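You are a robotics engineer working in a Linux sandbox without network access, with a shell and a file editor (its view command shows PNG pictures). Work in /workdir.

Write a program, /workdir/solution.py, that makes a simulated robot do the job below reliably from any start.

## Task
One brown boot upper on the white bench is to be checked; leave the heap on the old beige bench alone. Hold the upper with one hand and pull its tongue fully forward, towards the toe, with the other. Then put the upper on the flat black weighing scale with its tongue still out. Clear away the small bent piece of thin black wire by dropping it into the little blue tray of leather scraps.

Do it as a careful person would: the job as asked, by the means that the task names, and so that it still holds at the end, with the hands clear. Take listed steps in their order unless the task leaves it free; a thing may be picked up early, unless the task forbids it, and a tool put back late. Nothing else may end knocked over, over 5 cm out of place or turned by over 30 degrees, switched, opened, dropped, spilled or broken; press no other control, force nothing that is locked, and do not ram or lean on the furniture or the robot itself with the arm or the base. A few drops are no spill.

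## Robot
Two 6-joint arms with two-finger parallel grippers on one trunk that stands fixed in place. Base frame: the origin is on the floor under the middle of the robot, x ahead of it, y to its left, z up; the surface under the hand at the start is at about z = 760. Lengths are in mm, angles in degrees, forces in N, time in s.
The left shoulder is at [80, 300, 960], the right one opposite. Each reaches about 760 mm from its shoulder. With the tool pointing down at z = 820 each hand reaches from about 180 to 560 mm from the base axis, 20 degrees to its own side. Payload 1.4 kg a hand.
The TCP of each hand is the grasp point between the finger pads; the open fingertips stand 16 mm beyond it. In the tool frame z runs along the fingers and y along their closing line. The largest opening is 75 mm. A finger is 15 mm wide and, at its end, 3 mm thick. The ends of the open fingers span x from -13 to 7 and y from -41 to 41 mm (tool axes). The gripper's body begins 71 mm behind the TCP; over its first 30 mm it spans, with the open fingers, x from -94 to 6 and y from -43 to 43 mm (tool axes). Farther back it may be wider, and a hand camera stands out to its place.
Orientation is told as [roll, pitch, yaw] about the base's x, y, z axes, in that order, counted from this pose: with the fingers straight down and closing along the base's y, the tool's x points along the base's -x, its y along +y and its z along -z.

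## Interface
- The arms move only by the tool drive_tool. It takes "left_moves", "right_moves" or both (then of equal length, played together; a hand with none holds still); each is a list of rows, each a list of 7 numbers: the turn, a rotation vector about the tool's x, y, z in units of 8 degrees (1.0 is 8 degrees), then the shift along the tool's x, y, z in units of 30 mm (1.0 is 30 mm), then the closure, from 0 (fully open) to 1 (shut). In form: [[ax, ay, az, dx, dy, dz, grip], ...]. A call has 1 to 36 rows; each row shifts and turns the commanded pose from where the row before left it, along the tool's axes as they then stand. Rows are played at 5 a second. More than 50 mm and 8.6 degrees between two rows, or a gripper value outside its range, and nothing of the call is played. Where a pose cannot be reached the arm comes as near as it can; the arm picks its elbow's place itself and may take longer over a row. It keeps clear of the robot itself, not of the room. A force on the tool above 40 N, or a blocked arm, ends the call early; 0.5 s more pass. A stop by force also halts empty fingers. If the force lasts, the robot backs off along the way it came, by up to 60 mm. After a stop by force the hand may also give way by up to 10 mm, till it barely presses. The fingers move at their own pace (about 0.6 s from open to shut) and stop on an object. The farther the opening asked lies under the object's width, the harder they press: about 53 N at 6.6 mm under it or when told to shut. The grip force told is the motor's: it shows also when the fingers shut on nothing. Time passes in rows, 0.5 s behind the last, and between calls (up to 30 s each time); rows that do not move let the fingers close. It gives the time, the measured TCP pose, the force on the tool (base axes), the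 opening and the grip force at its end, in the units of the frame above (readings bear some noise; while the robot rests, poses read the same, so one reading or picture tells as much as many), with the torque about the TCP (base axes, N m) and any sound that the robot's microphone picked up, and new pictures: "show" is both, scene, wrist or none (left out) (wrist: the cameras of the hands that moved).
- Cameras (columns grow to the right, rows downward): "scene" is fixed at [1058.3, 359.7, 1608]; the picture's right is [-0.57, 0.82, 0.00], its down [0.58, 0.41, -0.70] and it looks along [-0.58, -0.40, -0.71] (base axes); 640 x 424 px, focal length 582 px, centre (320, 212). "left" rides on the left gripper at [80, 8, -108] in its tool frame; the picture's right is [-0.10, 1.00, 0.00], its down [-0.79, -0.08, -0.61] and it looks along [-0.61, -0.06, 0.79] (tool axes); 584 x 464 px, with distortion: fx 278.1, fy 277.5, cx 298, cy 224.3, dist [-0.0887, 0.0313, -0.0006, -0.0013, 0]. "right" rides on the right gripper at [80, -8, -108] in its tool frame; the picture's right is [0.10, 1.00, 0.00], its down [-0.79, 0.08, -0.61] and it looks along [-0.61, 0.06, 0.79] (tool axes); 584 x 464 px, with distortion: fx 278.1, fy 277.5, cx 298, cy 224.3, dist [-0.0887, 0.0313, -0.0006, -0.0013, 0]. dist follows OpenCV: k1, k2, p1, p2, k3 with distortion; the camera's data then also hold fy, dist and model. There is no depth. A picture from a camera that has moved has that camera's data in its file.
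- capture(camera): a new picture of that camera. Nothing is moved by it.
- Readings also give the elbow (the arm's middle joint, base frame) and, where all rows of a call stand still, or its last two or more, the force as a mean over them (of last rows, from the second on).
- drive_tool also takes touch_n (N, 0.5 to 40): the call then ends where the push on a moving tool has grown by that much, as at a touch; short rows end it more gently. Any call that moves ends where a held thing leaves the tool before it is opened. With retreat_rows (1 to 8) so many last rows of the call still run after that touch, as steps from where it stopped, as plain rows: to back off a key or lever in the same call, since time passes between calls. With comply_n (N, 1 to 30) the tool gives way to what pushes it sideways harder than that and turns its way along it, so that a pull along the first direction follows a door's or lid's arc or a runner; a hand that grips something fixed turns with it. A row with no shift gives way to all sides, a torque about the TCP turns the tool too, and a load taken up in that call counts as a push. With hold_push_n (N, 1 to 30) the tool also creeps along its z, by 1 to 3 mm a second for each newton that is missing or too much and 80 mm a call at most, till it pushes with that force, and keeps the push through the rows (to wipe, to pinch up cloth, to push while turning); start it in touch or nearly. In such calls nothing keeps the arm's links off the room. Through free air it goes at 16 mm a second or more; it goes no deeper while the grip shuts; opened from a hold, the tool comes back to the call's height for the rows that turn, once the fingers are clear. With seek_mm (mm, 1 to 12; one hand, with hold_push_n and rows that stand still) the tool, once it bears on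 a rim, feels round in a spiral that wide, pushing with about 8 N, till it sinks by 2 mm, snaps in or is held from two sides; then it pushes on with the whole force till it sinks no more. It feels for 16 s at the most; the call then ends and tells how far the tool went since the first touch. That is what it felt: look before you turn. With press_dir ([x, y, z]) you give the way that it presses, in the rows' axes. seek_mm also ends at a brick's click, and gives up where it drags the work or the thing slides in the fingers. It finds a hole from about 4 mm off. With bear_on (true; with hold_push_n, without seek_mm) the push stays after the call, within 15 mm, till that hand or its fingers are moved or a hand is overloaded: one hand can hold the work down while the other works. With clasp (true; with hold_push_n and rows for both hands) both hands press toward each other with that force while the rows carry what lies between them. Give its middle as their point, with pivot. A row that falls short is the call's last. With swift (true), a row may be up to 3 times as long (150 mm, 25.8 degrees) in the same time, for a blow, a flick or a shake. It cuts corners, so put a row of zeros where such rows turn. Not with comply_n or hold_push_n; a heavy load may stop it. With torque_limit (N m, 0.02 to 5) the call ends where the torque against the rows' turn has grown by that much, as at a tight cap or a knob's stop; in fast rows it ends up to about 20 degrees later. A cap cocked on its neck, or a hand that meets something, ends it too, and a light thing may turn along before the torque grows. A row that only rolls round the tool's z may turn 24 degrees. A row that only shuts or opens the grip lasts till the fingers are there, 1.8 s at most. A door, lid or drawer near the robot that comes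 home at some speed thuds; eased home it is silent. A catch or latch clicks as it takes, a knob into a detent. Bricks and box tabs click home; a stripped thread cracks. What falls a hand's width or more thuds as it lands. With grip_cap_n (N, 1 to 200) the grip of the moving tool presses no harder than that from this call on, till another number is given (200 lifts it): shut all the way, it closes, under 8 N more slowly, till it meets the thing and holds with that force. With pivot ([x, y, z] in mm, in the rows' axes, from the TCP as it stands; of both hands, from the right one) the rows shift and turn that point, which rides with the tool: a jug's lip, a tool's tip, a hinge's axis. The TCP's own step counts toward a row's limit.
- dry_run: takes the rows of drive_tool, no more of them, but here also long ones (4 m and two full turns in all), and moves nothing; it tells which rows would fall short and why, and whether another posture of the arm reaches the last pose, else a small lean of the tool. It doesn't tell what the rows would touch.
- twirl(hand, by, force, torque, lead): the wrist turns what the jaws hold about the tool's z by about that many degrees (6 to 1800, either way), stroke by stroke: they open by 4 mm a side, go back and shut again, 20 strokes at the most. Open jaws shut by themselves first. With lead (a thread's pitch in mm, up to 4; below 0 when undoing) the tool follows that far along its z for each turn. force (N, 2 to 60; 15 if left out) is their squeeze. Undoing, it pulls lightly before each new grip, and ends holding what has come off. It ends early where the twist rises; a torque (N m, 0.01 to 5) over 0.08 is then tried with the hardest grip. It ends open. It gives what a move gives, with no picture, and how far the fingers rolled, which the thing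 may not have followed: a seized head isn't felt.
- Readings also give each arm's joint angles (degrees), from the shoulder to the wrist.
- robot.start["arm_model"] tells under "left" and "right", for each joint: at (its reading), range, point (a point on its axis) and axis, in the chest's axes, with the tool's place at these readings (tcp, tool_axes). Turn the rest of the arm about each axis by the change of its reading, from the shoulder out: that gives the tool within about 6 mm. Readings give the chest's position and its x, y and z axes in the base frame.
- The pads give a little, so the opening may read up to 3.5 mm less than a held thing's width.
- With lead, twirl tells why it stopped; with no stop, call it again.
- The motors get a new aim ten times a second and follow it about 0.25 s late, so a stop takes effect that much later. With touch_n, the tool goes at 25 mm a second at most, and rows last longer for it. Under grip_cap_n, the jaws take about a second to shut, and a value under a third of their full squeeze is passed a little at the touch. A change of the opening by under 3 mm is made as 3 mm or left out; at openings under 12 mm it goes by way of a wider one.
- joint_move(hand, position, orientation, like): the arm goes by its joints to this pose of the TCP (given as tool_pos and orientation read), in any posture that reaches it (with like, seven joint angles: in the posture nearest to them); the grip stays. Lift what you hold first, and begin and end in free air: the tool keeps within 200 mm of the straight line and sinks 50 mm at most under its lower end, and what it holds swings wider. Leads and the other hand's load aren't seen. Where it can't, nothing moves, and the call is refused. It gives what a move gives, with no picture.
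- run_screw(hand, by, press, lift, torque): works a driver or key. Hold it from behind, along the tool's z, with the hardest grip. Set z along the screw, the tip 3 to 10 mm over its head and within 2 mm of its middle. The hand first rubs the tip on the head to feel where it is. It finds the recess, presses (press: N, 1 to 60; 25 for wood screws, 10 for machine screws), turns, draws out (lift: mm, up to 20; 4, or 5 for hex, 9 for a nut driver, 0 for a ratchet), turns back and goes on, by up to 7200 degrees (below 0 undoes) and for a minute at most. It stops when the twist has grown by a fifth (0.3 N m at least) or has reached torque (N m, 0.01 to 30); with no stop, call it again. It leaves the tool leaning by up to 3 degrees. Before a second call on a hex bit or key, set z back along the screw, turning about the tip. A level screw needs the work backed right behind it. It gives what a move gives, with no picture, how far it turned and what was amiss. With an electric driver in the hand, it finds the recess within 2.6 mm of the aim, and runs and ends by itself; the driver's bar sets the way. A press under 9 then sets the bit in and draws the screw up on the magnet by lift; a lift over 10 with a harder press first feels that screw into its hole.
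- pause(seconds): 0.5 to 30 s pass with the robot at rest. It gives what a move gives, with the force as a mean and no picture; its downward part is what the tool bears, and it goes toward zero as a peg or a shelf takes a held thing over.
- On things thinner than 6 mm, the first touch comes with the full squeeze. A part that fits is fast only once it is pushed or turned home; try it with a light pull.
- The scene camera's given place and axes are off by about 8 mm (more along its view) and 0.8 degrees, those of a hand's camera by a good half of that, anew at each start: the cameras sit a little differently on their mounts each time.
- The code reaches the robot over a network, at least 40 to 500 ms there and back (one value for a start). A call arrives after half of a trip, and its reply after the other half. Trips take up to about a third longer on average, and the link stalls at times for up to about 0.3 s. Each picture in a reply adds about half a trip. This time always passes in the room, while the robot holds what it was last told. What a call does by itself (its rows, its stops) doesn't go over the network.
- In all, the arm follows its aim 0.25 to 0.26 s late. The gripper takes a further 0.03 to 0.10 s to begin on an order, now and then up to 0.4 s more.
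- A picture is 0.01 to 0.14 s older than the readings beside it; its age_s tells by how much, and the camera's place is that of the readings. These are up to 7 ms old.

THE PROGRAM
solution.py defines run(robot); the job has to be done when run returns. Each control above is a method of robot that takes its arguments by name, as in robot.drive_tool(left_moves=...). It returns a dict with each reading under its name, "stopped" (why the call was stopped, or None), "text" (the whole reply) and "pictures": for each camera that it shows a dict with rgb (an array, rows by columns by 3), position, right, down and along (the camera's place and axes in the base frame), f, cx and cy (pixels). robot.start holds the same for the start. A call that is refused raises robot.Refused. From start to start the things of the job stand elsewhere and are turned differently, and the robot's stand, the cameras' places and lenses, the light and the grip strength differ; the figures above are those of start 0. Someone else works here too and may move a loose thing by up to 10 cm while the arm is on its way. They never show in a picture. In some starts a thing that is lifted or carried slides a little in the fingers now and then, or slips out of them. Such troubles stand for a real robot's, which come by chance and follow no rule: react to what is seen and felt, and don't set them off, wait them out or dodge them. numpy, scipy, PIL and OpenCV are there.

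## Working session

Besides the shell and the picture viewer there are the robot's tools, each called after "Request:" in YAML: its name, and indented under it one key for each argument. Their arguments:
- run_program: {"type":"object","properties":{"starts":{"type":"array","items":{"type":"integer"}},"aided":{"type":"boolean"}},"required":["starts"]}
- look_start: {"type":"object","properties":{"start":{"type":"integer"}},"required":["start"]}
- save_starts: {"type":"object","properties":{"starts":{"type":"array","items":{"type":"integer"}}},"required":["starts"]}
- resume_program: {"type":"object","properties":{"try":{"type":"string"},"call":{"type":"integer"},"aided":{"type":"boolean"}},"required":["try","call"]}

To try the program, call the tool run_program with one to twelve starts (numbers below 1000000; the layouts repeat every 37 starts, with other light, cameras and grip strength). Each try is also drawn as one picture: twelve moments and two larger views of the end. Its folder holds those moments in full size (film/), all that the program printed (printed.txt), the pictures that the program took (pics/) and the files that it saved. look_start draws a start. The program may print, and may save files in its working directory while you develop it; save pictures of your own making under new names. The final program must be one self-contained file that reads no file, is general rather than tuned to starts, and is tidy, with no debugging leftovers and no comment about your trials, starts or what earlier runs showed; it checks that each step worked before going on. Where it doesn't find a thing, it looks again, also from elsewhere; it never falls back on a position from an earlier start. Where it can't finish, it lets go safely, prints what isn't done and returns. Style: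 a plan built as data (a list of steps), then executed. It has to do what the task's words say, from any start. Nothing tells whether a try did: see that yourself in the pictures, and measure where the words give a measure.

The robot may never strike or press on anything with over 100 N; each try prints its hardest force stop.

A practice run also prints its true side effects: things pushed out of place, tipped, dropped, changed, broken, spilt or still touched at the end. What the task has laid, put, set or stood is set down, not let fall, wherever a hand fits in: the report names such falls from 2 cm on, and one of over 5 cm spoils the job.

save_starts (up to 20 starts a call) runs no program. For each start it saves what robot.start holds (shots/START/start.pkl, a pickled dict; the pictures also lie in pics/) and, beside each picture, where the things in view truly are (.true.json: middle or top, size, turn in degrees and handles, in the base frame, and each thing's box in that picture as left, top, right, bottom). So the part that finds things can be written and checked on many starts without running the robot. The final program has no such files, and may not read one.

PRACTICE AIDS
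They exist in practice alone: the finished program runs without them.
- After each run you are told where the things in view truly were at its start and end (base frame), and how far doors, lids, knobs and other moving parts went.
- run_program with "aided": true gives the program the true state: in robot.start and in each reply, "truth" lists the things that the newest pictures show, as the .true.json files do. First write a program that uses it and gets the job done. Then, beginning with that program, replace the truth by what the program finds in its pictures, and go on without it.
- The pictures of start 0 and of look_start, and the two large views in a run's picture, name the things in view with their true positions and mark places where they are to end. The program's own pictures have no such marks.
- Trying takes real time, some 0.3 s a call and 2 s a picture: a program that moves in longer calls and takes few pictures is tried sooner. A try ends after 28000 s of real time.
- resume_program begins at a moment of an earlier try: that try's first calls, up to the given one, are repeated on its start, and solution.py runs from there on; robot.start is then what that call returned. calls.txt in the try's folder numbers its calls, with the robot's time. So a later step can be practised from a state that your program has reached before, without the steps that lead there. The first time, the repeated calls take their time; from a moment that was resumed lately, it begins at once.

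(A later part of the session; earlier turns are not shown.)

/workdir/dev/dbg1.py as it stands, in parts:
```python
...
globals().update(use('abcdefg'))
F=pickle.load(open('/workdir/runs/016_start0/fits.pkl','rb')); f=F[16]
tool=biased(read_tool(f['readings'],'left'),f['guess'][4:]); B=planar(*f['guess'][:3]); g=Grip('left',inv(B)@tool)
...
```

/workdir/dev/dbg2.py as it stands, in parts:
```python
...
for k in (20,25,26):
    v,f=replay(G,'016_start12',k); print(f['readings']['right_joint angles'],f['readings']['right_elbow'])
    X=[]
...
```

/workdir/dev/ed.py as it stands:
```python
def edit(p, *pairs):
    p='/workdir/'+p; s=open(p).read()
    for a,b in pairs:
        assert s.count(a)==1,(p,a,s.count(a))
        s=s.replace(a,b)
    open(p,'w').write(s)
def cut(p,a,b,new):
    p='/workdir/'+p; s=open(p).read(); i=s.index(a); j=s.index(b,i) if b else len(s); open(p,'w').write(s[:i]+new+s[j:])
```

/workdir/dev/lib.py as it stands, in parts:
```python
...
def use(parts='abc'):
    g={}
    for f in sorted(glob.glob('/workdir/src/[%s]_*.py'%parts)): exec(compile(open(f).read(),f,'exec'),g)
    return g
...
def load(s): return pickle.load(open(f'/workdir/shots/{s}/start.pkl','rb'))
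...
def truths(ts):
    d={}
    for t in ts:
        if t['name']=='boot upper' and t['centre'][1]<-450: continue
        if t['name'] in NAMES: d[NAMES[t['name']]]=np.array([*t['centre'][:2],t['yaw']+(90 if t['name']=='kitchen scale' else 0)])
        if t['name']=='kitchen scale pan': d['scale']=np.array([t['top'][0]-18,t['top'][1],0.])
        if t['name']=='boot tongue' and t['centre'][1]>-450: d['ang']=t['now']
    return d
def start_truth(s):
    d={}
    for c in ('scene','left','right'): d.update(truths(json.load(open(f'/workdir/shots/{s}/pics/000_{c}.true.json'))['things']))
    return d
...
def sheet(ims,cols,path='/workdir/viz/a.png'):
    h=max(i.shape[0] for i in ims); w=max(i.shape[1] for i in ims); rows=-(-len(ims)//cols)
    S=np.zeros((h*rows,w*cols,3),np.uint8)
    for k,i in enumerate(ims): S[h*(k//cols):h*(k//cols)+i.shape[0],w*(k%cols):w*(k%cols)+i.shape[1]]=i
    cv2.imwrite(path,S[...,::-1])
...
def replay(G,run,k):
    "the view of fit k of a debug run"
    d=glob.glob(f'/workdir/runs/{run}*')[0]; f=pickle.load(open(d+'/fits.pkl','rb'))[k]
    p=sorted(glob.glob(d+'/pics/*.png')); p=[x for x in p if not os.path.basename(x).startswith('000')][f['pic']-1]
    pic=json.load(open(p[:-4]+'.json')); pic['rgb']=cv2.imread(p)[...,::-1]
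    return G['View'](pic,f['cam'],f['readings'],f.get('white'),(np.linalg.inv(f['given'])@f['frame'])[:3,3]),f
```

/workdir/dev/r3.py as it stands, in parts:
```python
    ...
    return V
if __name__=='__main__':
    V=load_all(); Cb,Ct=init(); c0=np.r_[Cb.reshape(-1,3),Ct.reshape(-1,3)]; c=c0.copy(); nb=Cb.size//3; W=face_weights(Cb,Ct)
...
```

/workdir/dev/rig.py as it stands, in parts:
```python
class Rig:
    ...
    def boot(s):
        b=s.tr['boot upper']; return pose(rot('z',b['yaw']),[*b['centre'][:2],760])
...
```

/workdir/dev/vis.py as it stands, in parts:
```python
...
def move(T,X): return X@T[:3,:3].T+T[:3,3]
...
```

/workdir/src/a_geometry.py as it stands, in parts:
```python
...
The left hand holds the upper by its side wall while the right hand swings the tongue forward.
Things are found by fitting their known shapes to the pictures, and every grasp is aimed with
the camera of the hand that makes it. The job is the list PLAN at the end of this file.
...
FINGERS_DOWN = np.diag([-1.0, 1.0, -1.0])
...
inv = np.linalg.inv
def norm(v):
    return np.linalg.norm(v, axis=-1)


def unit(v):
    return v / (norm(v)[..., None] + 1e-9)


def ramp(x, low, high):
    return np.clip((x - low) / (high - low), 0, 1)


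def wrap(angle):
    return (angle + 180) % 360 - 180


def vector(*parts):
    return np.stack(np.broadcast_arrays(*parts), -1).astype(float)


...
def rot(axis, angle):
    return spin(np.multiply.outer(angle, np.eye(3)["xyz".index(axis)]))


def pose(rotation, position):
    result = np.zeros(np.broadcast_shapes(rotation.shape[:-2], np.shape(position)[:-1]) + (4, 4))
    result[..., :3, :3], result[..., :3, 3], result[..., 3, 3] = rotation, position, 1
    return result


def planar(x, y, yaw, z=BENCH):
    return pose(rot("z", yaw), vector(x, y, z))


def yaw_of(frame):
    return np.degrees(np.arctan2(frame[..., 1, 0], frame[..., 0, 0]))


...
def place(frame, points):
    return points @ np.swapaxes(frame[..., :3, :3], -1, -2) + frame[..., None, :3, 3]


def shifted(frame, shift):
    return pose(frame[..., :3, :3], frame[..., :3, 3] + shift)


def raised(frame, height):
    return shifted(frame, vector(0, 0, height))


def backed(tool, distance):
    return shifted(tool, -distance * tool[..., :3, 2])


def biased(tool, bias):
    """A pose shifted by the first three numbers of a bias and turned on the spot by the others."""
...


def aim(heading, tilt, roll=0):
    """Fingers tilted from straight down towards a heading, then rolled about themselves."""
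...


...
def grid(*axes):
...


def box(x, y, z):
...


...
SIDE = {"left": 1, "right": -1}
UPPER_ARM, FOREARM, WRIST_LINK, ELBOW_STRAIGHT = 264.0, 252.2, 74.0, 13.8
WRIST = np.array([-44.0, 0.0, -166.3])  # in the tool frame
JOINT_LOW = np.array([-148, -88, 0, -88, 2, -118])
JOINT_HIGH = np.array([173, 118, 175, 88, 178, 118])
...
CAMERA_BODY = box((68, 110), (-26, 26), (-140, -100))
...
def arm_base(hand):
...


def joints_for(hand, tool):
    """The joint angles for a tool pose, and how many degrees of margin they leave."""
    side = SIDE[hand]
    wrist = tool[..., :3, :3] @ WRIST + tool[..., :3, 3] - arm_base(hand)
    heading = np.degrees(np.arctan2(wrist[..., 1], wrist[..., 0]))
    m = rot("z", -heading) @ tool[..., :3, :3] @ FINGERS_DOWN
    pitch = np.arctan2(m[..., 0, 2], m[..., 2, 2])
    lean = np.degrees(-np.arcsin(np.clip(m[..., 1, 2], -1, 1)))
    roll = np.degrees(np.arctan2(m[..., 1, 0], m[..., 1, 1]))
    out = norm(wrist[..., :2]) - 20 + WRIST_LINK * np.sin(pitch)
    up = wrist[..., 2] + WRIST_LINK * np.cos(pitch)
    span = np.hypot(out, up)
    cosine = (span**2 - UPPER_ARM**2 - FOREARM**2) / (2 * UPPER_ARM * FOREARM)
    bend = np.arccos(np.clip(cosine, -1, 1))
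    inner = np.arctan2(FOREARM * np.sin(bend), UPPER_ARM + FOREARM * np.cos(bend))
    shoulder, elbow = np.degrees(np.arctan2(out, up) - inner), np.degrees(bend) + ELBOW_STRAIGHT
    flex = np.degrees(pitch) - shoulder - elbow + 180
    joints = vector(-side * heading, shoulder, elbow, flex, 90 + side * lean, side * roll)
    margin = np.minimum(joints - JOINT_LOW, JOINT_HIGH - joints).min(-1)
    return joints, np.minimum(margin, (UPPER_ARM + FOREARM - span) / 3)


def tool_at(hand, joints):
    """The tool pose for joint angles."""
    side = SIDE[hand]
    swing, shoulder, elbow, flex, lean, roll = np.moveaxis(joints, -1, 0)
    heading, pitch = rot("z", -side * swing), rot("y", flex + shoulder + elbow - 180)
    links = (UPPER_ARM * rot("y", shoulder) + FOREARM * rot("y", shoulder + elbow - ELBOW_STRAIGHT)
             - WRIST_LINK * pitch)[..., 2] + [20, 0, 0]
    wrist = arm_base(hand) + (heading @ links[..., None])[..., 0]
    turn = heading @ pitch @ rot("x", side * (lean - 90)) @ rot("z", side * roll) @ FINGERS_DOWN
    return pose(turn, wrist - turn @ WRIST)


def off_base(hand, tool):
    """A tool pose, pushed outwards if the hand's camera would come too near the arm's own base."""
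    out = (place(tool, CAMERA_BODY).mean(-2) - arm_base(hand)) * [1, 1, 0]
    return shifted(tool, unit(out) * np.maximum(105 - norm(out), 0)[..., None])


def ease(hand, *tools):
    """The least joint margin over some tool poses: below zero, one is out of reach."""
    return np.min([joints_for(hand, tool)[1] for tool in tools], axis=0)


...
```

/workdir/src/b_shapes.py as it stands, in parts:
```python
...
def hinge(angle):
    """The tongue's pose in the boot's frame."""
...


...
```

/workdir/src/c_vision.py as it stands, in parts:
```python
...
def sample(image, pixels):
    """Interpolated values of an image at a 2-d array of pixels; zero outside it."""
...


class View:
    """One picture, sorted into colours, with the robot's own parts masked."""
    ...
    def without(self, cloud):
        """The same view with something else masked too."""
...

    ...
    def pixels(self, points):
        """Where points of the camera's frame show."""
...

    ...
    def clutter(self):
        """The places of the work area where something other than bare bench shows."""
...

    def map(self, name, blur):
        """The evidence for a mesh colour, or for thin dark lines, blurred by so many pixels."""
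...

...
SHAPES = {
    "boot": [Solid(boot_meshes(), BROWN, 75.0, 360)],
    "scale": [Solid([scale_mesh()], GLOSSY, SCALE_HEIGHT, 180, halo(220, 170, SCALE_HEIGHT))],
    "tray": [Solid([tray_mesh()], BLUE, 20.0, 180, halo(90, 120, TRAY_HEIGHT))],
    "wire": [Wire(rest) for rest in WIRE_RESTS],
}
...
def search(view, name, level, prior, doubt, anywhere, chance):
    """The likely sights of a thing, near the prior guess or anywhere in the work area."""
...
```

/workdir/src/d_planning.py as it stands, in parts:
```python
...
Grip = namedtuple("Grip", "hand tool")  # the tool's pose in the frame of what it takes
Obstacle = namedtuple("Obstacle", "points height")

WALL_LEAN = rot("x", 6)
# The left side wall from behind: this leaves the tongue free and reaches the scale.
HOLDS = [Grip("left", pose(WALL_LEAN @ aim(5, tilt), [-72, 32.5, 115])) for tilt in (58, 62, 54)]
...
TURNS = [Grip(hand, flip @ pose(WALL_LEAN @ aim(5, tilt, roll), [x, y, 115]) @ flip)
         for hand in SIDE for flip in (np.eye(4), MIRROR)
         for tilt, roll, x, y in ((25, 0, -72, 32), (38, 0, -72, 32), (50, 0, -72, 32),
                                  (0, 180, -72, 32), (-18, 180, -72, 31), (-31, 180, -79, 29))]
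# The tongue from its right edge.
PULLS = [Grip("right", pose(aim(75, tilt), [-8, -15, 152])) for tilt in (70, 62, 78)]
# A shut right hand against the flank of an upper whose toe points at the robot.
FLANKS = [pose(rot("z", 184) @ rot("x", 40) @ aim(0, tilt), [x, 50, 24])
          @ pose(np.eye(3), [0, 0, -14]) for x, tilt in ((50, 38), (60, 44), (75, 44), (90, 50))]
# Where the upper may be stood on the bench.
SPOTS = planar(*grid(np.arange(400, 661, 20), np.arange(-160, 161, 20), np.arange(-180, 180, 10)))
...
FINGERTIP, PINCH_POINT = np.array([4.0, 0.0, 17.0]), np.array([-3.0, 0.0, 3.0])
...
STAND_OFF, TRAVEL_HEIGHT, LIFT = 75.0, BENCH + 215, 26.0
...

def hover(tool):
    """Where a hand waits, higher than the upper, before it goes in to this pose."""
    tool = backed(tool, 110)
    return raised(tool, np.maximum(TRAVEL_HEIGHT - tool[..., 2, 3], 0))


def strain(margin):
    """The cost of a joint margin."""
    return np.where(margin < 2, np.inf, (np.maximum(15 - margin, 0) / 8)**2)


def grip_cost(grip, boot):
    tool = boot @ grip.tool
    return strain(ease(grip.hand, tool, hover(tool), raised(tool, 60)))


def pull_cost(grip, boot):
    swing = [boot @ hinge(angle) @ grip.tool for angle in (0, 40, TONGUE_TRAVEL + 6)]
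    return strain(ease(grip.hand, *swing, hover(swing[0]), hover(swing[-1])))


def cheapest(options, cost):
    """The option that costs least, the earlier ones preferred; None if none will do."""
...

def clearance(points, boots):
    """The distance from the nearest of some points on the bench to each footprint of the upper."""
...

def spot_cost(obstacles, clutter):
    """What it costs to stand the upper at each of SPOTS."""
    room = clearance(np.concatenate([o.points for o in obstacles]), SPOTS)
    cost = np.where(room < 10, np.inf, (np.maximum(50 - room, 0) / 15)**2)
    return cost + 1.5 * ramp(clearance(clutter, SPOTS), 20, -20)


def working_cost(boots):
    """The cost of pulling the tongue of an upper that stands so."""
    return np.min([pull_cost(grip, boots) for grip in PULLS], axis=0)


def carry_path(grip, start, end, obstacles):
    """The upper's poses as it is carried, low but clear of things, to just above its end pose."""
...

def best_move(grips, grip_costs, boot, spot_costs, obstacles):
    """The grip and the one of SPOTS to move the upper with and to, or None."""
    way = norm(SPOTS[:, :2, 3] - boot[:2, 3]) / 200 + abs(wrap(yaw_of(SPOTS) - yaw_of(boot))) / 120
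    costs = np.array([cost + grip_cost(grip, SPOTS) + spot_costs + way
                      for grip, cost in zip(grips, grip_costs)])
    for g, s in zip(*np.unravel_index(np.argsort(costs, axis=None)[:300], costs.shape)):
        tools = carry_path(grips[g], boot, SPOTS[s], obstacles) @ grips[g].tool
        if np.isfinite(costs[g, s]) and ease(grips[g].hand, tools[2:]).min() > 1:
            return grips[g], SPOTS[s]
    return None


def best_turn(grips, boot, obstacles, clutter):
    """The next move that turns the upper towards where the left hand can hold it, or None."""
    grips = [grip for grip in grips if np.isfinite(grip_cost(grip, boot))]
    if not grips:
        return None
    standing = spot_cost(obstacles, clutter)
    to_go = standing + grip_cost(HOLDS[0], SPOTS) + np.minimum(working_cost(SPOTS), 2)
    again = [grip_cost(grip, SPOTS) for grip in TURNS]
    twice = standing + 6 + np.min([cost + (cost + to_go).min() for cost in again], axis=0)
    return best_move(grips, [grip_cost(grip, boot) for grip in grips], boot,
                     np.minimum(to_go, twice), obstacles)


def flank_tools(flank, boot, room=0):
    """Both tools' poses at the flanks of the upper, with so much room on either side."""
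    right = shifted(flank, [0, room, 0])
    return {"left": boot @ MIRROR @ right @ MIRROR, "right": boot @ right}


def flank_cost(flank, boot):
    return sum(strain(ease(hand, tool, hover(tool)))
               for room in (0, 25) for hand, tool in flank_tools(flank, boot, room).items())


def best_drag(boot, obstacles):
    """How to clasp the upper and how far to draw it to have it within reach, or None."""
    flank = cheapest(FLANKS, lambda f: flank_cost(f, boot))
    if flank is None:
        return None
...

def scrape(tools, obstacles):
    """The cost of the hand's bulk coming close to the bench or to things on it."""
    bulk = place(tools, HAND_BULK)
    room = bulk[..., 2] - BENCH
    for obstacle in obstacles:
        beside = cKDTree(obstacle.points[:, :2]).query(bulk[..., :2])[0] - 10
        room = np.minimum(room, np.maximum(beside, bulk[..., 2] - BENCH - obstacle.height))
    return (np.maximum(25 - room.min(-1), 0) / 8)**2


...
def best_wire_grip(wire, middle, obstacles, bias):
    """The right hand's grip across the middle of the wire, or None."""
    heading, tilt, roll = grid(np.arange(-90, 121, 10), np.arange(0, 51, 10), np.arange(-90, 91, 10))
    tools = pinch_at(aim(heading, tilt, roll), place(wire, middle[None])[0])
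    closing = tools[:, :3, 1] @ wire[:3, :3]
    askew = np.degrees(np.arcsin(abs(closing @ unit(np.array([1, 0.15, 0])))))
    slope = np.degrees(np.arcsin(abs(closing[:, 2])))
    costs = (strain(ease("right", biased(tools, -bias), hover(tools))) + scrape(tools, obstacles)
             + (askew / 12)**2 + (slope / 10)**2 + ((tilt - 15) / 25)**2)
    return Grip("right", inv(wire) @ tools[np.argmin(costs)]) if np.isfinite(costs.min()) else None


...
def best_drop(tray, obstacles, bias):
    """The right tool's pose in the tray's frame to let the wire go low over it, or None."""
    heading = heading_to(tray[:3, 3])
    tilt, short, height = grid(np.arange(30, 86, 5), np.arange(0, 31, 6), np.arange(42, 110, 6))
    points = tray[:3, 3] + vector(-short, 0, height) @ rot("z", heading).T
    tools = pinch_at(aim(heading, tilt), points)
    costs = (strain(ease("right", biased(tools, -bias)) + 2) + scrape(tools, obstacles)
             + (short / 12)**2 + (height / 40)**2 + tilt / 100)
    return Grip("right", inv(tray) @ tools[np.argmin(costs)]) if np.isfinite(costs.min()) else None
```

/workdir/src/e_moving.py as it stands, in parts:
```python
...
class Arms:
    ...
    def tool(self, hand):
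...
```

```bash
cd /workdir/dev; export OMP_NUM_THREADS=1 OPENBLAS_NUM_THREADS=1; python - <<'E'
from ed import *
edit('src/a_geometry.py',('(UPPER_ARM + FOREARM - span) / 3)','(UPPER_ARM + FOREARM - 15 - span) / 4)'))
cut('src/d_planning.py','# A shut right hand against','# Where the upper may be stood','''# Shut fingertips on the root of the tongue: drawn back, they catch in the upper's throat.
THROAT = planar(55, 0, 0, 0)
HOOKS = [Grip(hand, backed(pose(aim(heading, tilt), [40, 0, 70]), 16))
         for tilt in (48, 55) for heading in (180, 160, 200, 140, 220) for hand in SIDE]
''')
edit('src/d_planning.py',('''         for tilt, roll, x, y in ((25, 0, -72, 32), (38, 0, -72, 32), (50, 0, -72, 32),
                                  (0, 180, -72, 32), (-18, 180, -72, 31), (-31, 180, -79, 29))]''',
'''         for tilt, roll, x, y in ((25, 0, -72, 32), (38, 0, -72, 32), (50, 0, -72, 32),
                                  (62, 0, -72, 32), (0, 180, -72, 32), (-18, 180, -72, 31),
                                  (-31, 180, -79, 29))]'''))
cut('src/d_planning.py','def spot_cost(','def working_cost(','''def crowding(boots, obstacles, clutter):
    """The cost of the upper standing so, near the other things or on anything else."""
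    room = clearance(np.concatenate([o.points for o in obstacles]), boots)
    cost = np.where(room < 10, np.inf, (np.maximum(50 - room, 0) / 15)**2)
    return cost + 4 * ramp(clearance(clutter, boots), 25, -15)


''')
cut('src/d_planning.py','def best_move(','def scrape(','''def best_move(grips, grip_costs, boot, spot_costs, obstacles):
    """The cheapest way to carry the upper to one of SPOTS, or None."""
    way = norm(SPOTS[:, :2, 3] - boot[:2, 3]) / 200 + abs(wrap(yaw_of(SPOTS) - yaw_of(boot))) / 120
    costs = np.array([cost + spot_grip_cost(grip) + spot_costs + way
                      for grip, cost in zip(grips, grip_costs)])
    for g, s in zip(*np.unravel_index(np.argsort(costs, axis=None)[:300], costs.shape)):
        if np.isfinite(costs[g, s]):
            path = carry_path(grips[g], boot, SPOTS[s], obstacles)
            if ease(grips[g].hand, path[2:] @ grips[g].tool).min() > 1:
                return Move(grips[g], path, costs[g, s])
    return None


def turning_costs(obstacles, clutter):
    """What is left to do if the upper is turned onto each of SPOTS, for the left hand to hold."""
    standing = crowding(SPOTS, obstacles, clutter)
    once = standing + spot_grip_cost(HOLDS[0]) + np.minimum(working_cost(SPOTS), 2)
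    again = np.min([cost + (cost + once).min() for cost in map(spot_grip_cost, TURNS)], axis=0)
    return np.minimum(once, standing + 5 + again)


def best_turn(grips, boot, spot_costs, obstacles):
    costs = [grip_cost(grip, boot) for grip in grips]
    return best_move(grips, costs, boot, spot_costs, obstacles) if np.isfinite(costs).any() else None


def tow_paths(boot):
    """The upper's poses along straight pulls at its throat, as it swings in behind the hand."""
    askew, length = grid(np.arange(-40, 41, 10), np.arange(40, 421, 20))
    way = np.linspace(0, 1, 9) * length[:, None]
    lag = 2 * np.arctan(np.tan(np.radians(askew[:, None]) / 2) * np.exp(-way / 175))
    pulls = boot @ THROAT @ planar(0, 0, askew[:, None], 0)
    return pulls @ planar(way, 0, -np.degrees(lag), 0) @ inv(THROAT)


def best_tow(hooks, boot, spot_costs, obstacles, clutter):
    """The cheapest way to draw the upper to where a hand can turn it, or None."""
    paths = tow_paths(boot)
    paths = paths[paths[:, -1, 0, 3] > SPOTS[:, 0, 3].min() - 10]
    if not (hooks and len(paths)):
        return None
    short = paths[:, -1] @ planar(-15, 0, 0, 0)
    hook_costs = np.array([grip_cost(hook, boot) + strain(ease(hook.hand, paths @ hook.tool).min(1))
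                           + 0.02 * rank for rank, hook in enumerate(hooks)])
    costs = (hook_costs.min(0) + np.minimum(crowding(paths[:, 2:], obstacles, clutter).max(1), 30)
             + norm(paths[:, -1, :2, 3] - boot[:2, 3]) / 200)
    grasping = np.min([grip_cost(grip, short) for grip in TURNS], axis=0)
    moves = []
    for k in np.argsort(costs + grasping)[:12]:
        turn = np.isfinite(costs[k]) and best_turn(TURNS, short[k], spot_costs, obstacles)
        if turn:
            moves.append(Move(hooks[np.argmin(hook_costs[:, k])], paths[k], 2 + costs[k] + turn.cost))
    return min(moves, key=lambda move: move.cost, default=None)


''')
edit('src/d_planning.py',('''Obstacle = namedtuple("Obstacle", "points height")
''','''Obstacle = namedtuple("Obstacle", "points height")
Move = namedtuple("Move", "grip path cost")  # the path is the poses of the upper
'''),('''def pull_cost(''','''def spot_grip_cost(grip, known={}):
    if id(grip) not in known:
        known[id(grip)] = grip_cost(grip, SPOTS)
    return known[id(grip)]


def pull_cost('''),('biased(tools, -bias)) + 2) + scrape','biased(tools, -bias)) + 5) + scrape'))
E
cat > p1.py <<'E'
from lib import *
globals().update(use('abcd'))
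def obst(T,skip=()):
    o=[]
    for n,(l,w,h) in dict(scale=(220,170,18),tray=(90,120,35),wire=(60,35,27)).items():
        if n not in skip: o.append(Obstacle(place(planar(*T[n]),box(np.linspace(-l/2,l/2,l//10),np.linspace(-w/2,w/2,w//10),(0,))),h))
    return o
f=lambda B:f'({B[0,3]:.0f},{B[1,3]:.0f},{yaw_of(B):.0f})'
def gname(g): z=g.tool[:3,2]; return f"{g.hand[0]}{'+' if g.tool[1,3]>0 else '-'}{np.degrees(np.arctan2(z[0],-z[2])):.0f}"
flat=lambda B: planar(B[0,3],B[1,3],yaw_of(B))
def plan(s,shift=(0,0),rest=True):
    t0=time.time(); T=start_truth(s); B=planar(*T['boot']); O=obst(T); st=load(s); v=View(st['pictures']['scene'],'scene',st)
    cl=v.without(place(B,np.concatenate([m.quads[::5,0] for m in SHAPES['boot'][0].meshes])*1.15)).clutter(); P=np.concatenate([o.points for o in O])
    B=shifted(B,[*shift,0]); msg=f'{s} {f(B)}'
    if clearance(P,B)<0: return None
    sc=None
    for k in range(4):
        h=cheapest(HOLDS,lambda g:grip_cost(g,B))
        if h: break
        if sc is None: sc=turning_costs(O,cl)
        a=best_turn(TURNS,B,sc,O); b=best_tow(HOOKS,B,sc,O,cl); m=min(filter(None,(a,b)),key=lambda m:m.cost,default=None)
        if m is None: msg+=' STUCK'; break
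        E=flat(m.path[-1])
        if m is a: msg+=f" turn {gname(m.grip)} c{grip_cost(m.grip,B):.1f} up{m.path[:,2,3].max()-760:.0f} {f(E)} c{grip_cost(m.grip,E):.1f} room{clearance(P,E):.0f}/{clearance(cl,E):.0f}"
        else: msg+=f" tow {m.grip.hand[0]}{[g is m.grip for g in HOOKS].index(True)//2} c{grip_cost(m.grip,B):.1f} {f(E)} room{clearance(P,m.path).min():.0f}/{clearance(cl,m.path[2:]).min():.0f}"
        B=E
    else: msg+=' LOOP'
    if h:
        msg+=f' hold {gname(h)} c{grip_cost(h,B):.1f}'
        if working_cost(B)>1.5:
            m=best_move(HOLDS[:1],[0],B,crowding(SPOTS,O,cl)+working_cost(SPOTS),O)
            if m is None: msg+=' NOWORK'
            else: B=flat(m.path[-1]); msg+=f' work {f(B)} room{clearance(P,B):.0f}'
        msg+=f' w{working_cost(B):.1f}'
        E=planar(T['scale'][0]+18,T['scale'][1],-20,778); p=carry_path(h,B,E,O); msg+=f" up{p[:,2,3].max()-760:.0f} m{ease('left',p@h.tool).min():.0f} c{grip_cost(h,E):.1f}"
    if not rest: return msg
    W=planar(*T['wire']); g=best_wire_grip(W,np.array([0,6,0.]),obst(T,('wire',)),np.zeros(6))
    if g is None: msg+=' NOWIRE'
    else: t=W@g.tool; msg+=f" | wire t{np.degrees(np.arccos(-t[2,2])):.0f} m{ease('right',t):.0f}"
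    t=best_drop(planar(*T['tray']),obst(T,('wire',)),np.zeros(6)); t=t and planar(*T['tray'])@t.tool
    msg+=' NODROP' if t is None else f" drop t{np.degrees(np.arccos(-t[2,2])):.0f} h{place(t,FINGERTIP[None])[0,2]-760:.0f} sh{norm(place(t,PINCH_POINT[None])[0,:2]-T['tray'][:2]):.0f} m{ease('right',t):.0f}"
    return msg+f' {time.time()-t0:.0f}s'
if __name__=='__main__':
    for s in (map(int,sys.argv[1:]) if sys.argv[1:] else range(37)): print(plan(s))
E
python p1.py | cut -c1-250
```

```text
0 (667,-35,11) turn r+62 c0.0 up26 (420,-20,-20) c0.0 room60/33 hold l+58 c0.0 w0.1 up44 m28 c0.0 | wire t20 m29 drop t55 h42 sh6 m1 1s
1 (498,23,-171) tow r0 c0.0 (399,-63,-150) room81/95 turn r--31 c0.0 up26 (400,-60,-80) c0.0 room101/106 hold l+58 c0.0 w0.0 up44 m44 c0.0 | wire t30 m16 drop t75 h96 sh6 m-3 1s
2 (571,49,-2) hold l+58 c0.0 work (420,-120,-40) room48 w0.0 up53 m32 c0.0 | wire t30 m15 drop t80 h102 sh12 m-2 0s
3 (724,-94,-175) tow r7 c0.6 (395,-22,168) room26/10 turn r+-31 c0.1 up26 (400,-100,-80) c0.0 room54/60 hold l+58 c0.0 w0.0 up44 m47 c0.0 | wire t40 m15 drop t60 h54 sh6 m-1 1s
4 (516,48,-171) tow l0 c0.0 (465,68,178) room54/18 turn l--31 c1.4 up53 (400,40,70) c0.9 room38/12 turn r+50 c0.0 up26 (480,80,20) c0.0 room52/37 hold l+58 c0.0 work (480,60,-30) room55 w0.0 up44 m33 c0.0 | wire t20 m23 drop t55 h42 sh0 m10 1s
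5 (596,17,0) hold l+58 c0.0 work (600,0,-50) room48 w0.1 up44 m17 c0.1 | wire t20 m23 drop t30 h42 sh0 m34 0s
6 (494,79,-13) hold l+58 c0.0 work (400,-120,-70) room48 w0.0 up53 m26 c0.0 | wire t30 m21 drop t45 h42 sh0 m8 0s
7 (664,33,3) hold l+58 c0.0 work (420,-0,-20) room59 w0.0 up44 m34 c0.0 | wire t40 m14 drop t65 h66 sh6 m-3 0s
8 (568,-128,71) turn r+50 c1.2 up53 (500,-140,-40) c0.0 room48/83 hold l+58 c0.0 w0.0 up44 m37 c0.0 | wire t10 m41 drop t65 h66 sh12 m-2 1s
9 (467,34,-1) hold l+58 c0.0 work (400,-160,-50) room37 w0.1 up53 m37 c0.0 | wire t30 m19 drop t45 h42 sh0 m12 0s
10 (471,41,-2) hold l+58 c0.0 work (460,40,-20) room42 w0.4 up44 m17 c0.1 | wire t10 m33 drop t50 h42 sh0 m9 0s
11 (688,9,15) turn r-62 c0.0 up26 (660,20,-0) c0.1 room48/23 hold l+58 c0.0 work (400,-20,-20) room44 w0.0 up44 m34 c0.0 | wire t20 m30 drop t65 h66 sh6 m-1 1s
12 (494,14,5) hold l+58 c0.0 work (440,20,-20) room53 w0.1 up44 m17 c0.1 | wire t10 m35 drop t30 h42 sh0 m24 0s
13 (543,-102,-177) tow r0 c0.0 (469,-126,-170) room62/26 turn r+-31 c0.4 up26 (440,-140,-90) c0.1 room66/33 hold l+58 c0.0 w0.0 up44 m28 c0.0 | wire t40 m13 drop t55 h42 sh6 m1 1s
14 (661,-80,-5) hold l+62 c1.2 work (480,-60,-30) room32 w0.0 up44 m28 c0.0 | wire t20 m43 drop t30 h42 sh0 m15 0s
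15 (582,103,7) hold l+58 c0.0 work (400,120,-10) room46 w0.8 up44 m18 c0.0 | wire t20 m21 drop t35 h42 sh0 m8 0s
16 (591,8,169) tow l0 c0.0 (397,-72,-163) room43/71 turn r--31 c0.0 up26 (400,-80,-80) c0.0 room53/54 hold l+58 c0.0 w0.0 up44 m25 c0.0 | wire t30 m25 drop t50 h42 sh0 m8 1s
17 (681,-22,22) turn r+62 c0.0 up26 (420,-0,-20) c0.0 room55/53 hold l+58 c0.0 w0.0 up44 m33 c0.0 | wire t20 m30 drop t80 h102 sh6 m-3 0s
18 (541,-18,179) tow l0 c0.0 (403,-35,-176) room53/-6 turn r--31 c0.4 up53 (500,-160,-90) c2.1 room12/-45 hold l+62 c0.5 w0.0 up53 m16 c0.0 | wire t10 m41 drop t50 h42 sh0 m8 1s
19 (499,21,-8) hold l+58 c0.0 work (480,20,-30) room46 w0.0 up44 m38 c0.0 | wire t20 m25 drop t40 h42 sh0 m11 0s
20 (583,-26,-171) tow r0 c0.0 (404,-29,-177) room25/-5 turn r--31 c0.6 up53 (400,20,-70) c2.0 room14/40 hold l+58 c0.0 w0.0 up53 m40 c0.0 | wire t20 m28 drop t50 h42 sh0 m9 1s
21 (610,13,176) tow l1 c0.0 (444,-79,-157) room40/-1 turn r--31 c0.5 up26 (420,-40,-80) c0.5 room47/29 hold l+58 c0.0 w0.0 up44 m43 c0.0 | wire t30 m20 drop t60 h54 sh6 m1 1s
22 (524,5,-13) hold l+58 c0.0 work (480,-20,-30) room52 w0.0 up44 m43 c0.0 | wire t30 m17 drop t60 h54 sh6 m-1 0s
23 (662,-72,-4) hold l+62 c1.1 work (540,-60,-40) room55 w0.0 up44 m45 c0.0 | wire t40 m10 drop t80 h102 sh12 m-3 0s
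24 (493,-25,168) tow l0 c0.0 (406,-56,-175) room68/85 turn r+-31 c0.0 up26 (400,-60,-100) c0.1 room37/33 hold l+58 c0.0 work (400,-20,-40) room51 w0.0 up44 m31 c0.0 | wire t20 m26 drop t65 h66 sh6 m-2 1s
25 (557,-56,170) tow r0 c0.0 (418,-114,-167) room85/109 turn r--31 c0.0 up26 (420,-120,-80) c0.0 room78/113 hold l+58 c0.0 w0.0 up44 m35 c0.0 | wire t40 m19 drop t60 h54 sh6 m3 1s
26 (459,10,-10) hold l+58 c0.0 work (520,-80,-80) room57 w0.0 up44 m25 c0.0 | wire t10 m43 drop t55 h42 sh0 m10 0s
27 (579,27,-5) hold l+58 c0.0 work (500,20,-30) room47 w0.0 up44 m34 c0.0 | wire t10 m39 drop t35 h42 sh0 m12 0s
28 (447,38,21) turn l-50 c0.0 up26 (440,40,-20) c0.0 room52/30 hold l+58 c0.0 w0.0 up44 m29 c0.0 | wire t20 m31 drop t40 h42 sh0 m9 0s
29 (662,-55,-176) tow r2 c0.1 (403,-73,-176) room53/45 turn r--31 c0.0 up26 (400,-160,-90) c0.0 room43/33 hold l+58 c0.0 w0.2 up53 m31 c0.0 | wire t30 m26 drop t50 h42 sh0 m8 1s
30 (594,-4,-2) hold l+58 c0.0 work (420,-0,-20) room59 w0.0 up44 m33 c0.0 | wire t20 m25 drop t40 h42 sh0 m13 0s
31 (504,20,168) tow l0 c0.0 (399,-18,-173) room37/54 turn r--31 c0.7 up44 (400,20,-70) c2.0 room39/57 hold l+58 c0.0 w0.0 up44 m41 c0.0 | wire t20 m26 drop t75 h96 sh12 m-3 1s
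32 (481,-34,177) tow l0 c0.0 (400,-78,-166) room70/-49 turn r+-31 c0.0 up26 (400,-160,-90) c0.0 room40/-41 hold l+58 c0.0 w0.2 up53 m32 c0.0 | wire t20 m21 drop t55 h42 sh0 m8 1s
33 (599,-33,165) tow l0 c0.0 (402,-38,179) room52/51 turn r--31 c0.4 up53 (400,-0,-60) c2.5 room18/13 hold l+58 c0.0 w0.0 up44 m35 c0.0 | wire t10 m39 drop t45 h42 sh0 m9 1s
34 (568,-9,178) STUCK | wire t10 m33 drop t30 h42 sh0 m34 1s
35 (562,21,-3) hold l+58 c0.0 work (460,-20,-30) room47 w0.0 up44 m38 c0.0 | wire t20 m33 drop t30 h42 sh0 m17 0s
36 (462,-70,100) turn r-25 c1.2 up26 (400,-60,-20) c0.6 room97/127 hold l+58 c0.0 w0.3 up44 m24 c0.0 | wire t20 m48 drop t55 h42 sh0 m7 1s
```

```bash
cd /workdir/dev; export OMP_NUM_THREADS=1 OPENBLAS_NUM_THREADS=1; cat > p2.py <<'E'
from p1 import *
ims=[]
for s in map(int,sys.argv[1:]):
    T=start_truth(s); B=planar(*T['boot']); O=obst(T); st=load(s); v=View(st['pictures']['scene'],'scene',st)
    cl=v.without(place(B,np.concatenate([m.quads[::5,0] for m in SHAPES['boot'][0].meshes])*1.15)).clutter()
    yy,xx=np.meshgrid(np.arange(420,-420,-2.),np.arange(900,200,-2.)); P=np.stack([xx,yy,0*xx+760],-1)
    im=sample(st['pictures']['scene']['rgb'],v.pixels(place(inv(v.frame),P.reshape(-1,3))).reshape(*xx.shape,2)).copy()
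    px=lambda p:(int((420-p[1])/2),int((900-p[0])/2))
    for c in cl: cv2.circle(im,px(c),1,(255,0,0),-1)
    for x in range(300,900,100): cv2.putText(im,str(x),px((x,420)),0,.35,(255,0,255))
    for y in range(-300,400,100): cv2.putText(im,str(y),px((880,y)),0,.35,(255,0,255))
    cv2.putText(im,str(s),(380,340),0,.7,(255,255,0),2); ims.append(im)
sheet(ims,3)
E
python p2.py 34 18 20 33 32 4
```

```text
(no output)
```

View /workdir/viz/a.png

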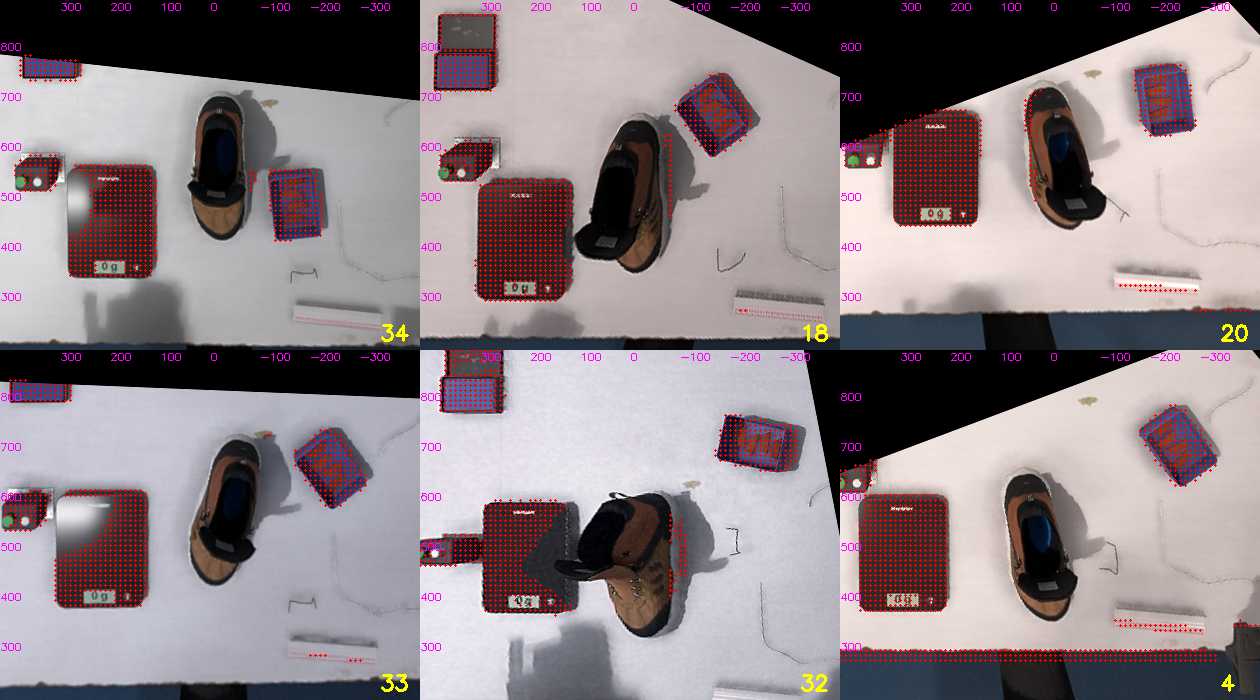

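```bash
cd /workdir/dev; export OMP_NUM_THREADS=1 OPENBLAS_NUM_THREADS=1; python - <<'E'
from ed import *
cut('src/a_geometry.py','def joints_for(','def tool_at(','''def wrist_for(hand, tool):
    """For a tool pose: the arm's heading, the wrist's angles, and where the forearm has to end."""
    wrist = tool[..., :3, :3] @ WRIST + tool[..., :3, 3] - arm_base(hand)
    heading = np.degrees(np.arctan2(wrist[..., 1], wrist[..., 0]))
    m = rot("z", -heading) @ tool[..., :3, :3] @ FINGERS_DOWN
    pitch = np.arctan2(m[..., 0, 2], m[..., 2, 2])
    lean = -np.arcsin(np.clip(m[..., 1, 2], -1, 1))
    roll = np.arctan2(m[..., 1, 0], m[..., 1, 1])
    out = norm(wrist[..., :2]) - 20 + WRIST_LINK * np.sin(pitch)
    return heading, *np.degrees([pitch, lean, roll]), out, wrist[..., 2] + WRIST_LINK * np.cos(pitch)


def joints_for(hand, tool):
    """The joint angles for a tool pose, and how many degrees of margin they leave."""
    heading, pitch, lean, roll, out, up = wrist_for(hand, tool)
    side, span = SIDE[hand], np.hypot(out, up)
    cosine = (span**2 - UPPER_ARM**2 - FOREARM**2) / (2 * UPPER_ARM * FOREARM)
    bend = np.arccos(np.clip(cosine, -1, 1))
    inner = np.arctan2(FOREARM * np.sin(bend), UPPER_ARM + FOREARM * np.cos(bend))
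    shoulder, elbow = np.degrees(np.arctan2(out, up) - inner), np.degrees(bend) + ELBOW_STRAIGHT
    flex = pitch - shoulder - elbow + 180
    joints = vector(-side * heading, shoulder, elbow, flex, 90 + side * lean, side * roll)
    margin = np.minimum(joints - JOINT_LOW, JOINT_HIGH - joints).min(-1)
    return joints, np.minimum(margin, (STEADY_SPAN - span) / 4)


''')
cut('src/a_geometry.py','def off_base(','def ease(','''def comfortable(hand, tool):
    """A pose, moved in or out till the arm is neither stretched nor has the camera at its base."""
    heading, *_, out, up = wrist_for(hand, tool)
    too_far = np.maximum(out - np.sqrt(np.maximum((STEADY_SPAN - 40)**2 - up**2, 0)), 0)
    camera = (place(tool, CAMERA_BODY).mean(-2) - arm_base(hand)) * [1, 1, 0]
    too_near = np.maximum(105 - norm(camera), 0)
    return shifted(tool, unit(camera) * too_near[..., None]
                   - rot("z", heading)[..., 0] * too_far[..., None])


''')
edit('src/a_geometry.py',('WRIST = np.array','STEADY_SPAN = UPPER_ARM + FOREARM - 15  # farther out, the arm sags and wobbles\nWRIST = np.array'))
cut('src/d_planning.py','def hover(','def strain(','''def hover(hand, tool):
    """Where a hand waits, higher than the upper, before it goes in to this pose."""
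    tool = backed(tool, 110)
    return comfortable(hand, raised(tool, np.maximum(TRAVEL_HEIGHT - tool[..., 2, 3], 0)))


''')
edit('src/d_planning.py',('''    return strain(ease(grip.hand, tool, hover(tool), raised(tool, 60)))''','''    on_the_way = ease(grip.hand, backed(tool, STAND_OFF), hover(grip.hand, tool))
    return strain(np.minimum(ease(grip.hand, tool, raised(tool, LIFT)), on_the_way + 4))'''),
('''    return strain(ease(grip.hand, *swing, hover(swing[0]), hover(swing[-1])))''','''    on_the_way = ease(grip.hand, hover(grip.hand, swing[0]), hover(grip.hand, swing[-1]))
    return strain(np.minimum(ease(grip.hand, *swing), on_the_way + 4))'''),
('''(strain(ease("right", biased(tools, -bias), hover(tools))) + scrape(tools, obstacles)
             + (askew''','''(strain(ease("right", biased(tools, -bias), hover("right", tools)))
             + scrape(tools, obstacles) + (askew'''))
edit('dev/p1.py',("P=np.concatenate([o.points for o in O])\n","P=np.concatenate([o.points for o in O])\n    cl=cl[[clearance(c[None],B)>25 for c in cl]]\n"))
E
python p1.py | cut -d'|' -f1 | cut -c1-250
```

```text
0 (667,-35,11) hold l+62 c2.4 work (580,-60,-50) room58 w0.0 up44 m26 c0.0 
1 (498,23,-171) tow r0 c0.0 (399,-63,-150) room81/95 turn r+-31 c0.0 up26 (400,-60,-80) c0.0 room101/106 hold l+58 c0.0 w0.0 up44 m44 c0.0 
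2 (571,49,-2) hold l+58 c0.0 work (440,-140,-30) room50 w0.0 up53 m33 c0.0 
3 (724,-94,-175) tow r7 c0.3 (395,-22,168) room26/40 turn r+-31 c0.0 up26 (400,-80,-70) c0.0 room54/60 hold l+58 c0.0 w0.0 up44 m46 c0.0 
4 (516,48,-171) tow l0 c0.0 (465,68,178) room54/18 turn l+-31 c1.3 up26 (420,40,-120) c1.0 room38/18 turn l+25 c0.7 up53 (480,60,-30) c0.0 room55/43 hold l+58 c0.0 w0.0 up44 m33 c0.0 
5 (596,17,0) hold l+58 c0.0 work (600,0,-50) room48 w0.1 up44 m17 c0.1 
6 (494,79,-13) hold l+58 c0.0 work (400,60,-10) room43 w0.2 up44 m21 c0.0 
7 (664,33,3) hold l+58 c0.0 work (420,-0,-20) room59 w0.0 up44 m34 c0.0 
8 (568,-128,71) turn r+50 c0.0 up26 (540,-120,-40) c0.0 room79/75 hold l+58 c0.0 w0.1 up44 m33 c0.0 
9 (467,34,-1) hold l+58 c0.0 work (400,20,-10) room48 w0.1 up44 m31 c0.0 
10 (471,41,-2) hold l+58 c0.0 work (500,20,-30) room47 w0.0 up44 m17 c0.1 
11 (688,9,15) hold l+62 c2.2 work (600,-60,-70) room42 w0.0 up44 m18 c0.0 
12 (494,14,5) hold l+58 c0.0 work (440,20,-20) room53 w0.0 up44 m17 c0.1 
13 (543,-102,-177) tow r0 c0.0 (469,-126,-170) room62/26 turn r+-31 c0.0 up26 (440,-140,-90) c0.0 room66/33 hold l+58 c0.0 w0.0 up44 m28 c0.0 
14 (661,-80,-5) hold l+62 c0.7 work (400,-40,-10) room41 w0.3 up44 m28 c0.0 
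15 (582,103,7) hold l+58 c0.0 work (400,120,-10) room46 w0.8 up44 m18 c0.0 
16 (591,8,169) tow l0 c0.0 (397,-72,-163) room43/71 turn r--31 c0.0 up26 (400,-80,-80) c0.0 room53/54 hold l+58 c0.0 w0.0 up44 m25 c0.0 
17 (681,-22,22) turn r+62 c0.0 up26 (500,-40,-30) c0.0 room51/57 hold l+58 c0.0 w0.0 up44 m38 c0.0 
18 (541,-18,179) tow l0 c0.0 (408,-53,-170) room53/44 turn r+-18 c1.2 up53 (420,-40,-40) c0.6 room37/44 hold l+58 c0.0 w0.0 up44 m25 c0.0 
19 (499,21,-8) hold l+58 c0.0 work (480,20,-30) room46 w0.0 up44 m38 c0.0 
20 (583,-26,-171) tow r0 c0.0 (407,-4,176) room26/79 turn r--31 c0.9 up53 (400,40,-50) c1.7 room34/58 hold l+58 c0.0 w0.0 up44 m29 c0.0 
21 (610,13,176) tow l1 c0.0 (461,-69,-159) room40/13 turn r--31 c0.8 up26 (420,-40,-80) c0.0 room47/29 hold l+58 c0.0 w0.0 up44 m43 c0.0 
22 (524,5,-13) hold l+58 c0.0 work (480,-20,-30) room52 w0.0 up44 m43 c0.0 
23 (662,-72,-4) hold l+62 c0.6 work (540,-60,-40) room55 w0.0 up44 m45 c0.0 
24 (493,-25,168) tow l0 c0.0 (395,-31,177) room75/80 turn r+-31 c0.0 up26 (400,-20,-50) c0.6 room45/48 hold l+58 c0.0 w0.0 up44 m32 c0.0 
25 (557,-56,170) tow r0 c0.0 (436,-106,-169) room85/107 turn r--31 c0.0 up26 (440,-100,-90) c0.0 room76/91 hold l+58 c0.0 w0.0 up44 m33 c0.0 
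26 (459,10,-10) hold l+58 c0.0 work (440,-0,-20) room50 w0.0 up44 m34 c0.0 
27 (579,27,-5) hold l+58 c0.0 work (500,20,-30) room47 w0.0 up44 m34 c0.0 
28 (447,38,21) hold l+54 c1.6 work (440,40,-20) room52 w0.0 up44 m33 c0.0 
29 (662,-55,-176) tow r2 c0.0 (423,-72,-176) room53/44 turn r--31 c0.0 up44 (400,-40,-70) c0.0 room41/37 hold l+58 c0.0 w0.0 up44 m45 c0.0 
30 (594,-4,-2) hold l+58 c0.0 work (440,-0,-20) room51 w0.0 up44 m35 c0.0 
31 (504,20,168) tow l0 c0.0 (399,-18,-173) room37/54 turn r--31 c0.2 up44 (400,20,-70) c0.5 room39/57 hold l+58 c0.0 w0.0 up44 m41 c0.0 
32 (481,-34,177) tow l0 c0.0 (416,-69,-169) room73/107 turn r--31 c0.0 up26 (400,-160,-90) c0.0 room40/131 hold l+58 c0.0 w0.2 up53 m32 c0.0 
33 (599,-33,165) tow l0 c0.0 (402,-38,179) room52/68 turn r+-18 c1.0 up53 (400,-20,-30) c1.0 room46/77 hold l+58 c0.0 w0.0 up44 m32 c0.0 
34 (568,-9,178) tow l0 c0.0 (391,22,172) room38/28 turn l--18 c1.4 up44 (400,-20,30) c2.2 room27/28 turn r-38 c0.0 up26 (400,0,-10) c0.0 room39/33 hold l+58 c0.0 w0.1 up44 m25 c0.0 
35 (562,21,-3) hold l+58 c0.0 work (440,-0,-20) room51 w0.0 up44 m35 c0.0 
36 (462,-70,100) turn r-38 c0.0 up26 (440,-60,-20) c0.0 room108/122 hold l+58 c0.0 w0.0 up44 m25 c0.0 
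```

```bash
cd /workdir/dev; export OMP_NUM_THREADS=1 OPENBLAS_NUM_THREADS=1; python - <<'E'
from lib import *
G=use('abcd'); globals().update(G)
for run in ('018_start12','017_start0','016_start0','016_start12'):
    F=pickle.load(open(f'/workdir/runs/{run}/fits.pkl','rb'))
    for k,f in enumerate(F):
        if f['name']=='boot': lb=f
        if f['name']=='scale' and f['cam']=='scene':
            try: v,_=replay(G,run,k)
            except Exception as e: print(e); continue
            B=planar(*lb['guess'][:3],lb['level']); b,t=(m.quads[::7,0] for m in SHAPES['boot'][0].meshes)
            v=v.without(np.r_[place(B,b),place(B@hinge(lb['guess'][3]),t),place(B,b*[1.05,1.1,0])]-f['prior'][4:7])
            T=truths(f['truth'].values()); pr=f['prior'].copy(); pr[:3]=*(T['scale'][:2]+lb['guess'][:2]-T['boot'][:2]),0
            S=search(v,'scale',760.,pr,np.array([60,60,15,8]+[.01]*6),False,np.random.default_rng(0))
            print(run,k,'boot',lb['guess'][:3],'prior',pr[:2],[(round(s.quality,2),(s.guess-pr)[:3].round()) for s in S[1:]])
E
```

```text
018_start12 1 boot [502.9  21.3   4.6] prior [408.9 253.3] [(np.float64(0.46), array([ 5., -8., -0.])), (np.float64(0.46), array([ 5., -8., -0.]))]
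018_start12 23 boot [444.8 -12.8 -21.7] prior [404.8 243.2] [(np.float64(0.46), array([ 1., -4.,  0.])), (np.float64(0.46), array([ 1., -4.,  0.]))]
018_start12 31 boot [427.9 238.2 -20. ] prior [403.9 245.2] [(np.float64(0.43), array([ 3., -7., -0.])), (np.float64(0.48), array([-86.,  -7.,  -0.]))]
018_start12 32 boot [427.9 238.2 -20. ] prior [403.9 245.2] [(np.float64(0.4), array([ 3., -7., -0.])), (np.float64(0.5), array([-86.,  -7.,   0.]))]
018_start12 39 boot [342.9 236.6 -19.3] prior [404.9 244.6] [(np.float64(0.52), array([ 1., -6., -0.])), (np.float64(0.53), array([ 1., -6., -0.]))]
018_start12 40 boot [342.9 236.6 -19.3] prior [403.9 244.6] [(np.float64(0.52), array([ 2., -6., -0.])), (np.float64(0.53), array([ 2., -6., -0.]))]
018_start12 48 boot [427.7 238.8 -20.6] prior [403.7 244.8] [(np.float64(0.4), array([ 3., -7., -0.])), (np.float64(0.52), array([-86.,  -6.,  -0.]))]
018_start12 49 boot [427.7 238.8 -20.6] prior [403.7 244.8] [(np.float64(0.4), array([ 3., -7., -0.])), (np.float64(0.49), array([-86.,  -6.,  -0.]))]
018_start12 56 boot [341.7 236.9 -19.5] prior [404.7 244.9] [(np.float64(0.52), array([ 1., -6., -0.])), (np.float64(0.51), array([ 1., -6., -0.]))]
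017_start0 1 boot [666.3 -52.7  11.1] prior [471.3 192.3] [(np.float64(0.82), array([ 2., -1.,  0.])), (np.float64(0.64), array([-2., -1.,  0.]))]Traceback (most recent call last):
  File "<stdin>", line 11, in <module>
KeyError: 'prior'
```

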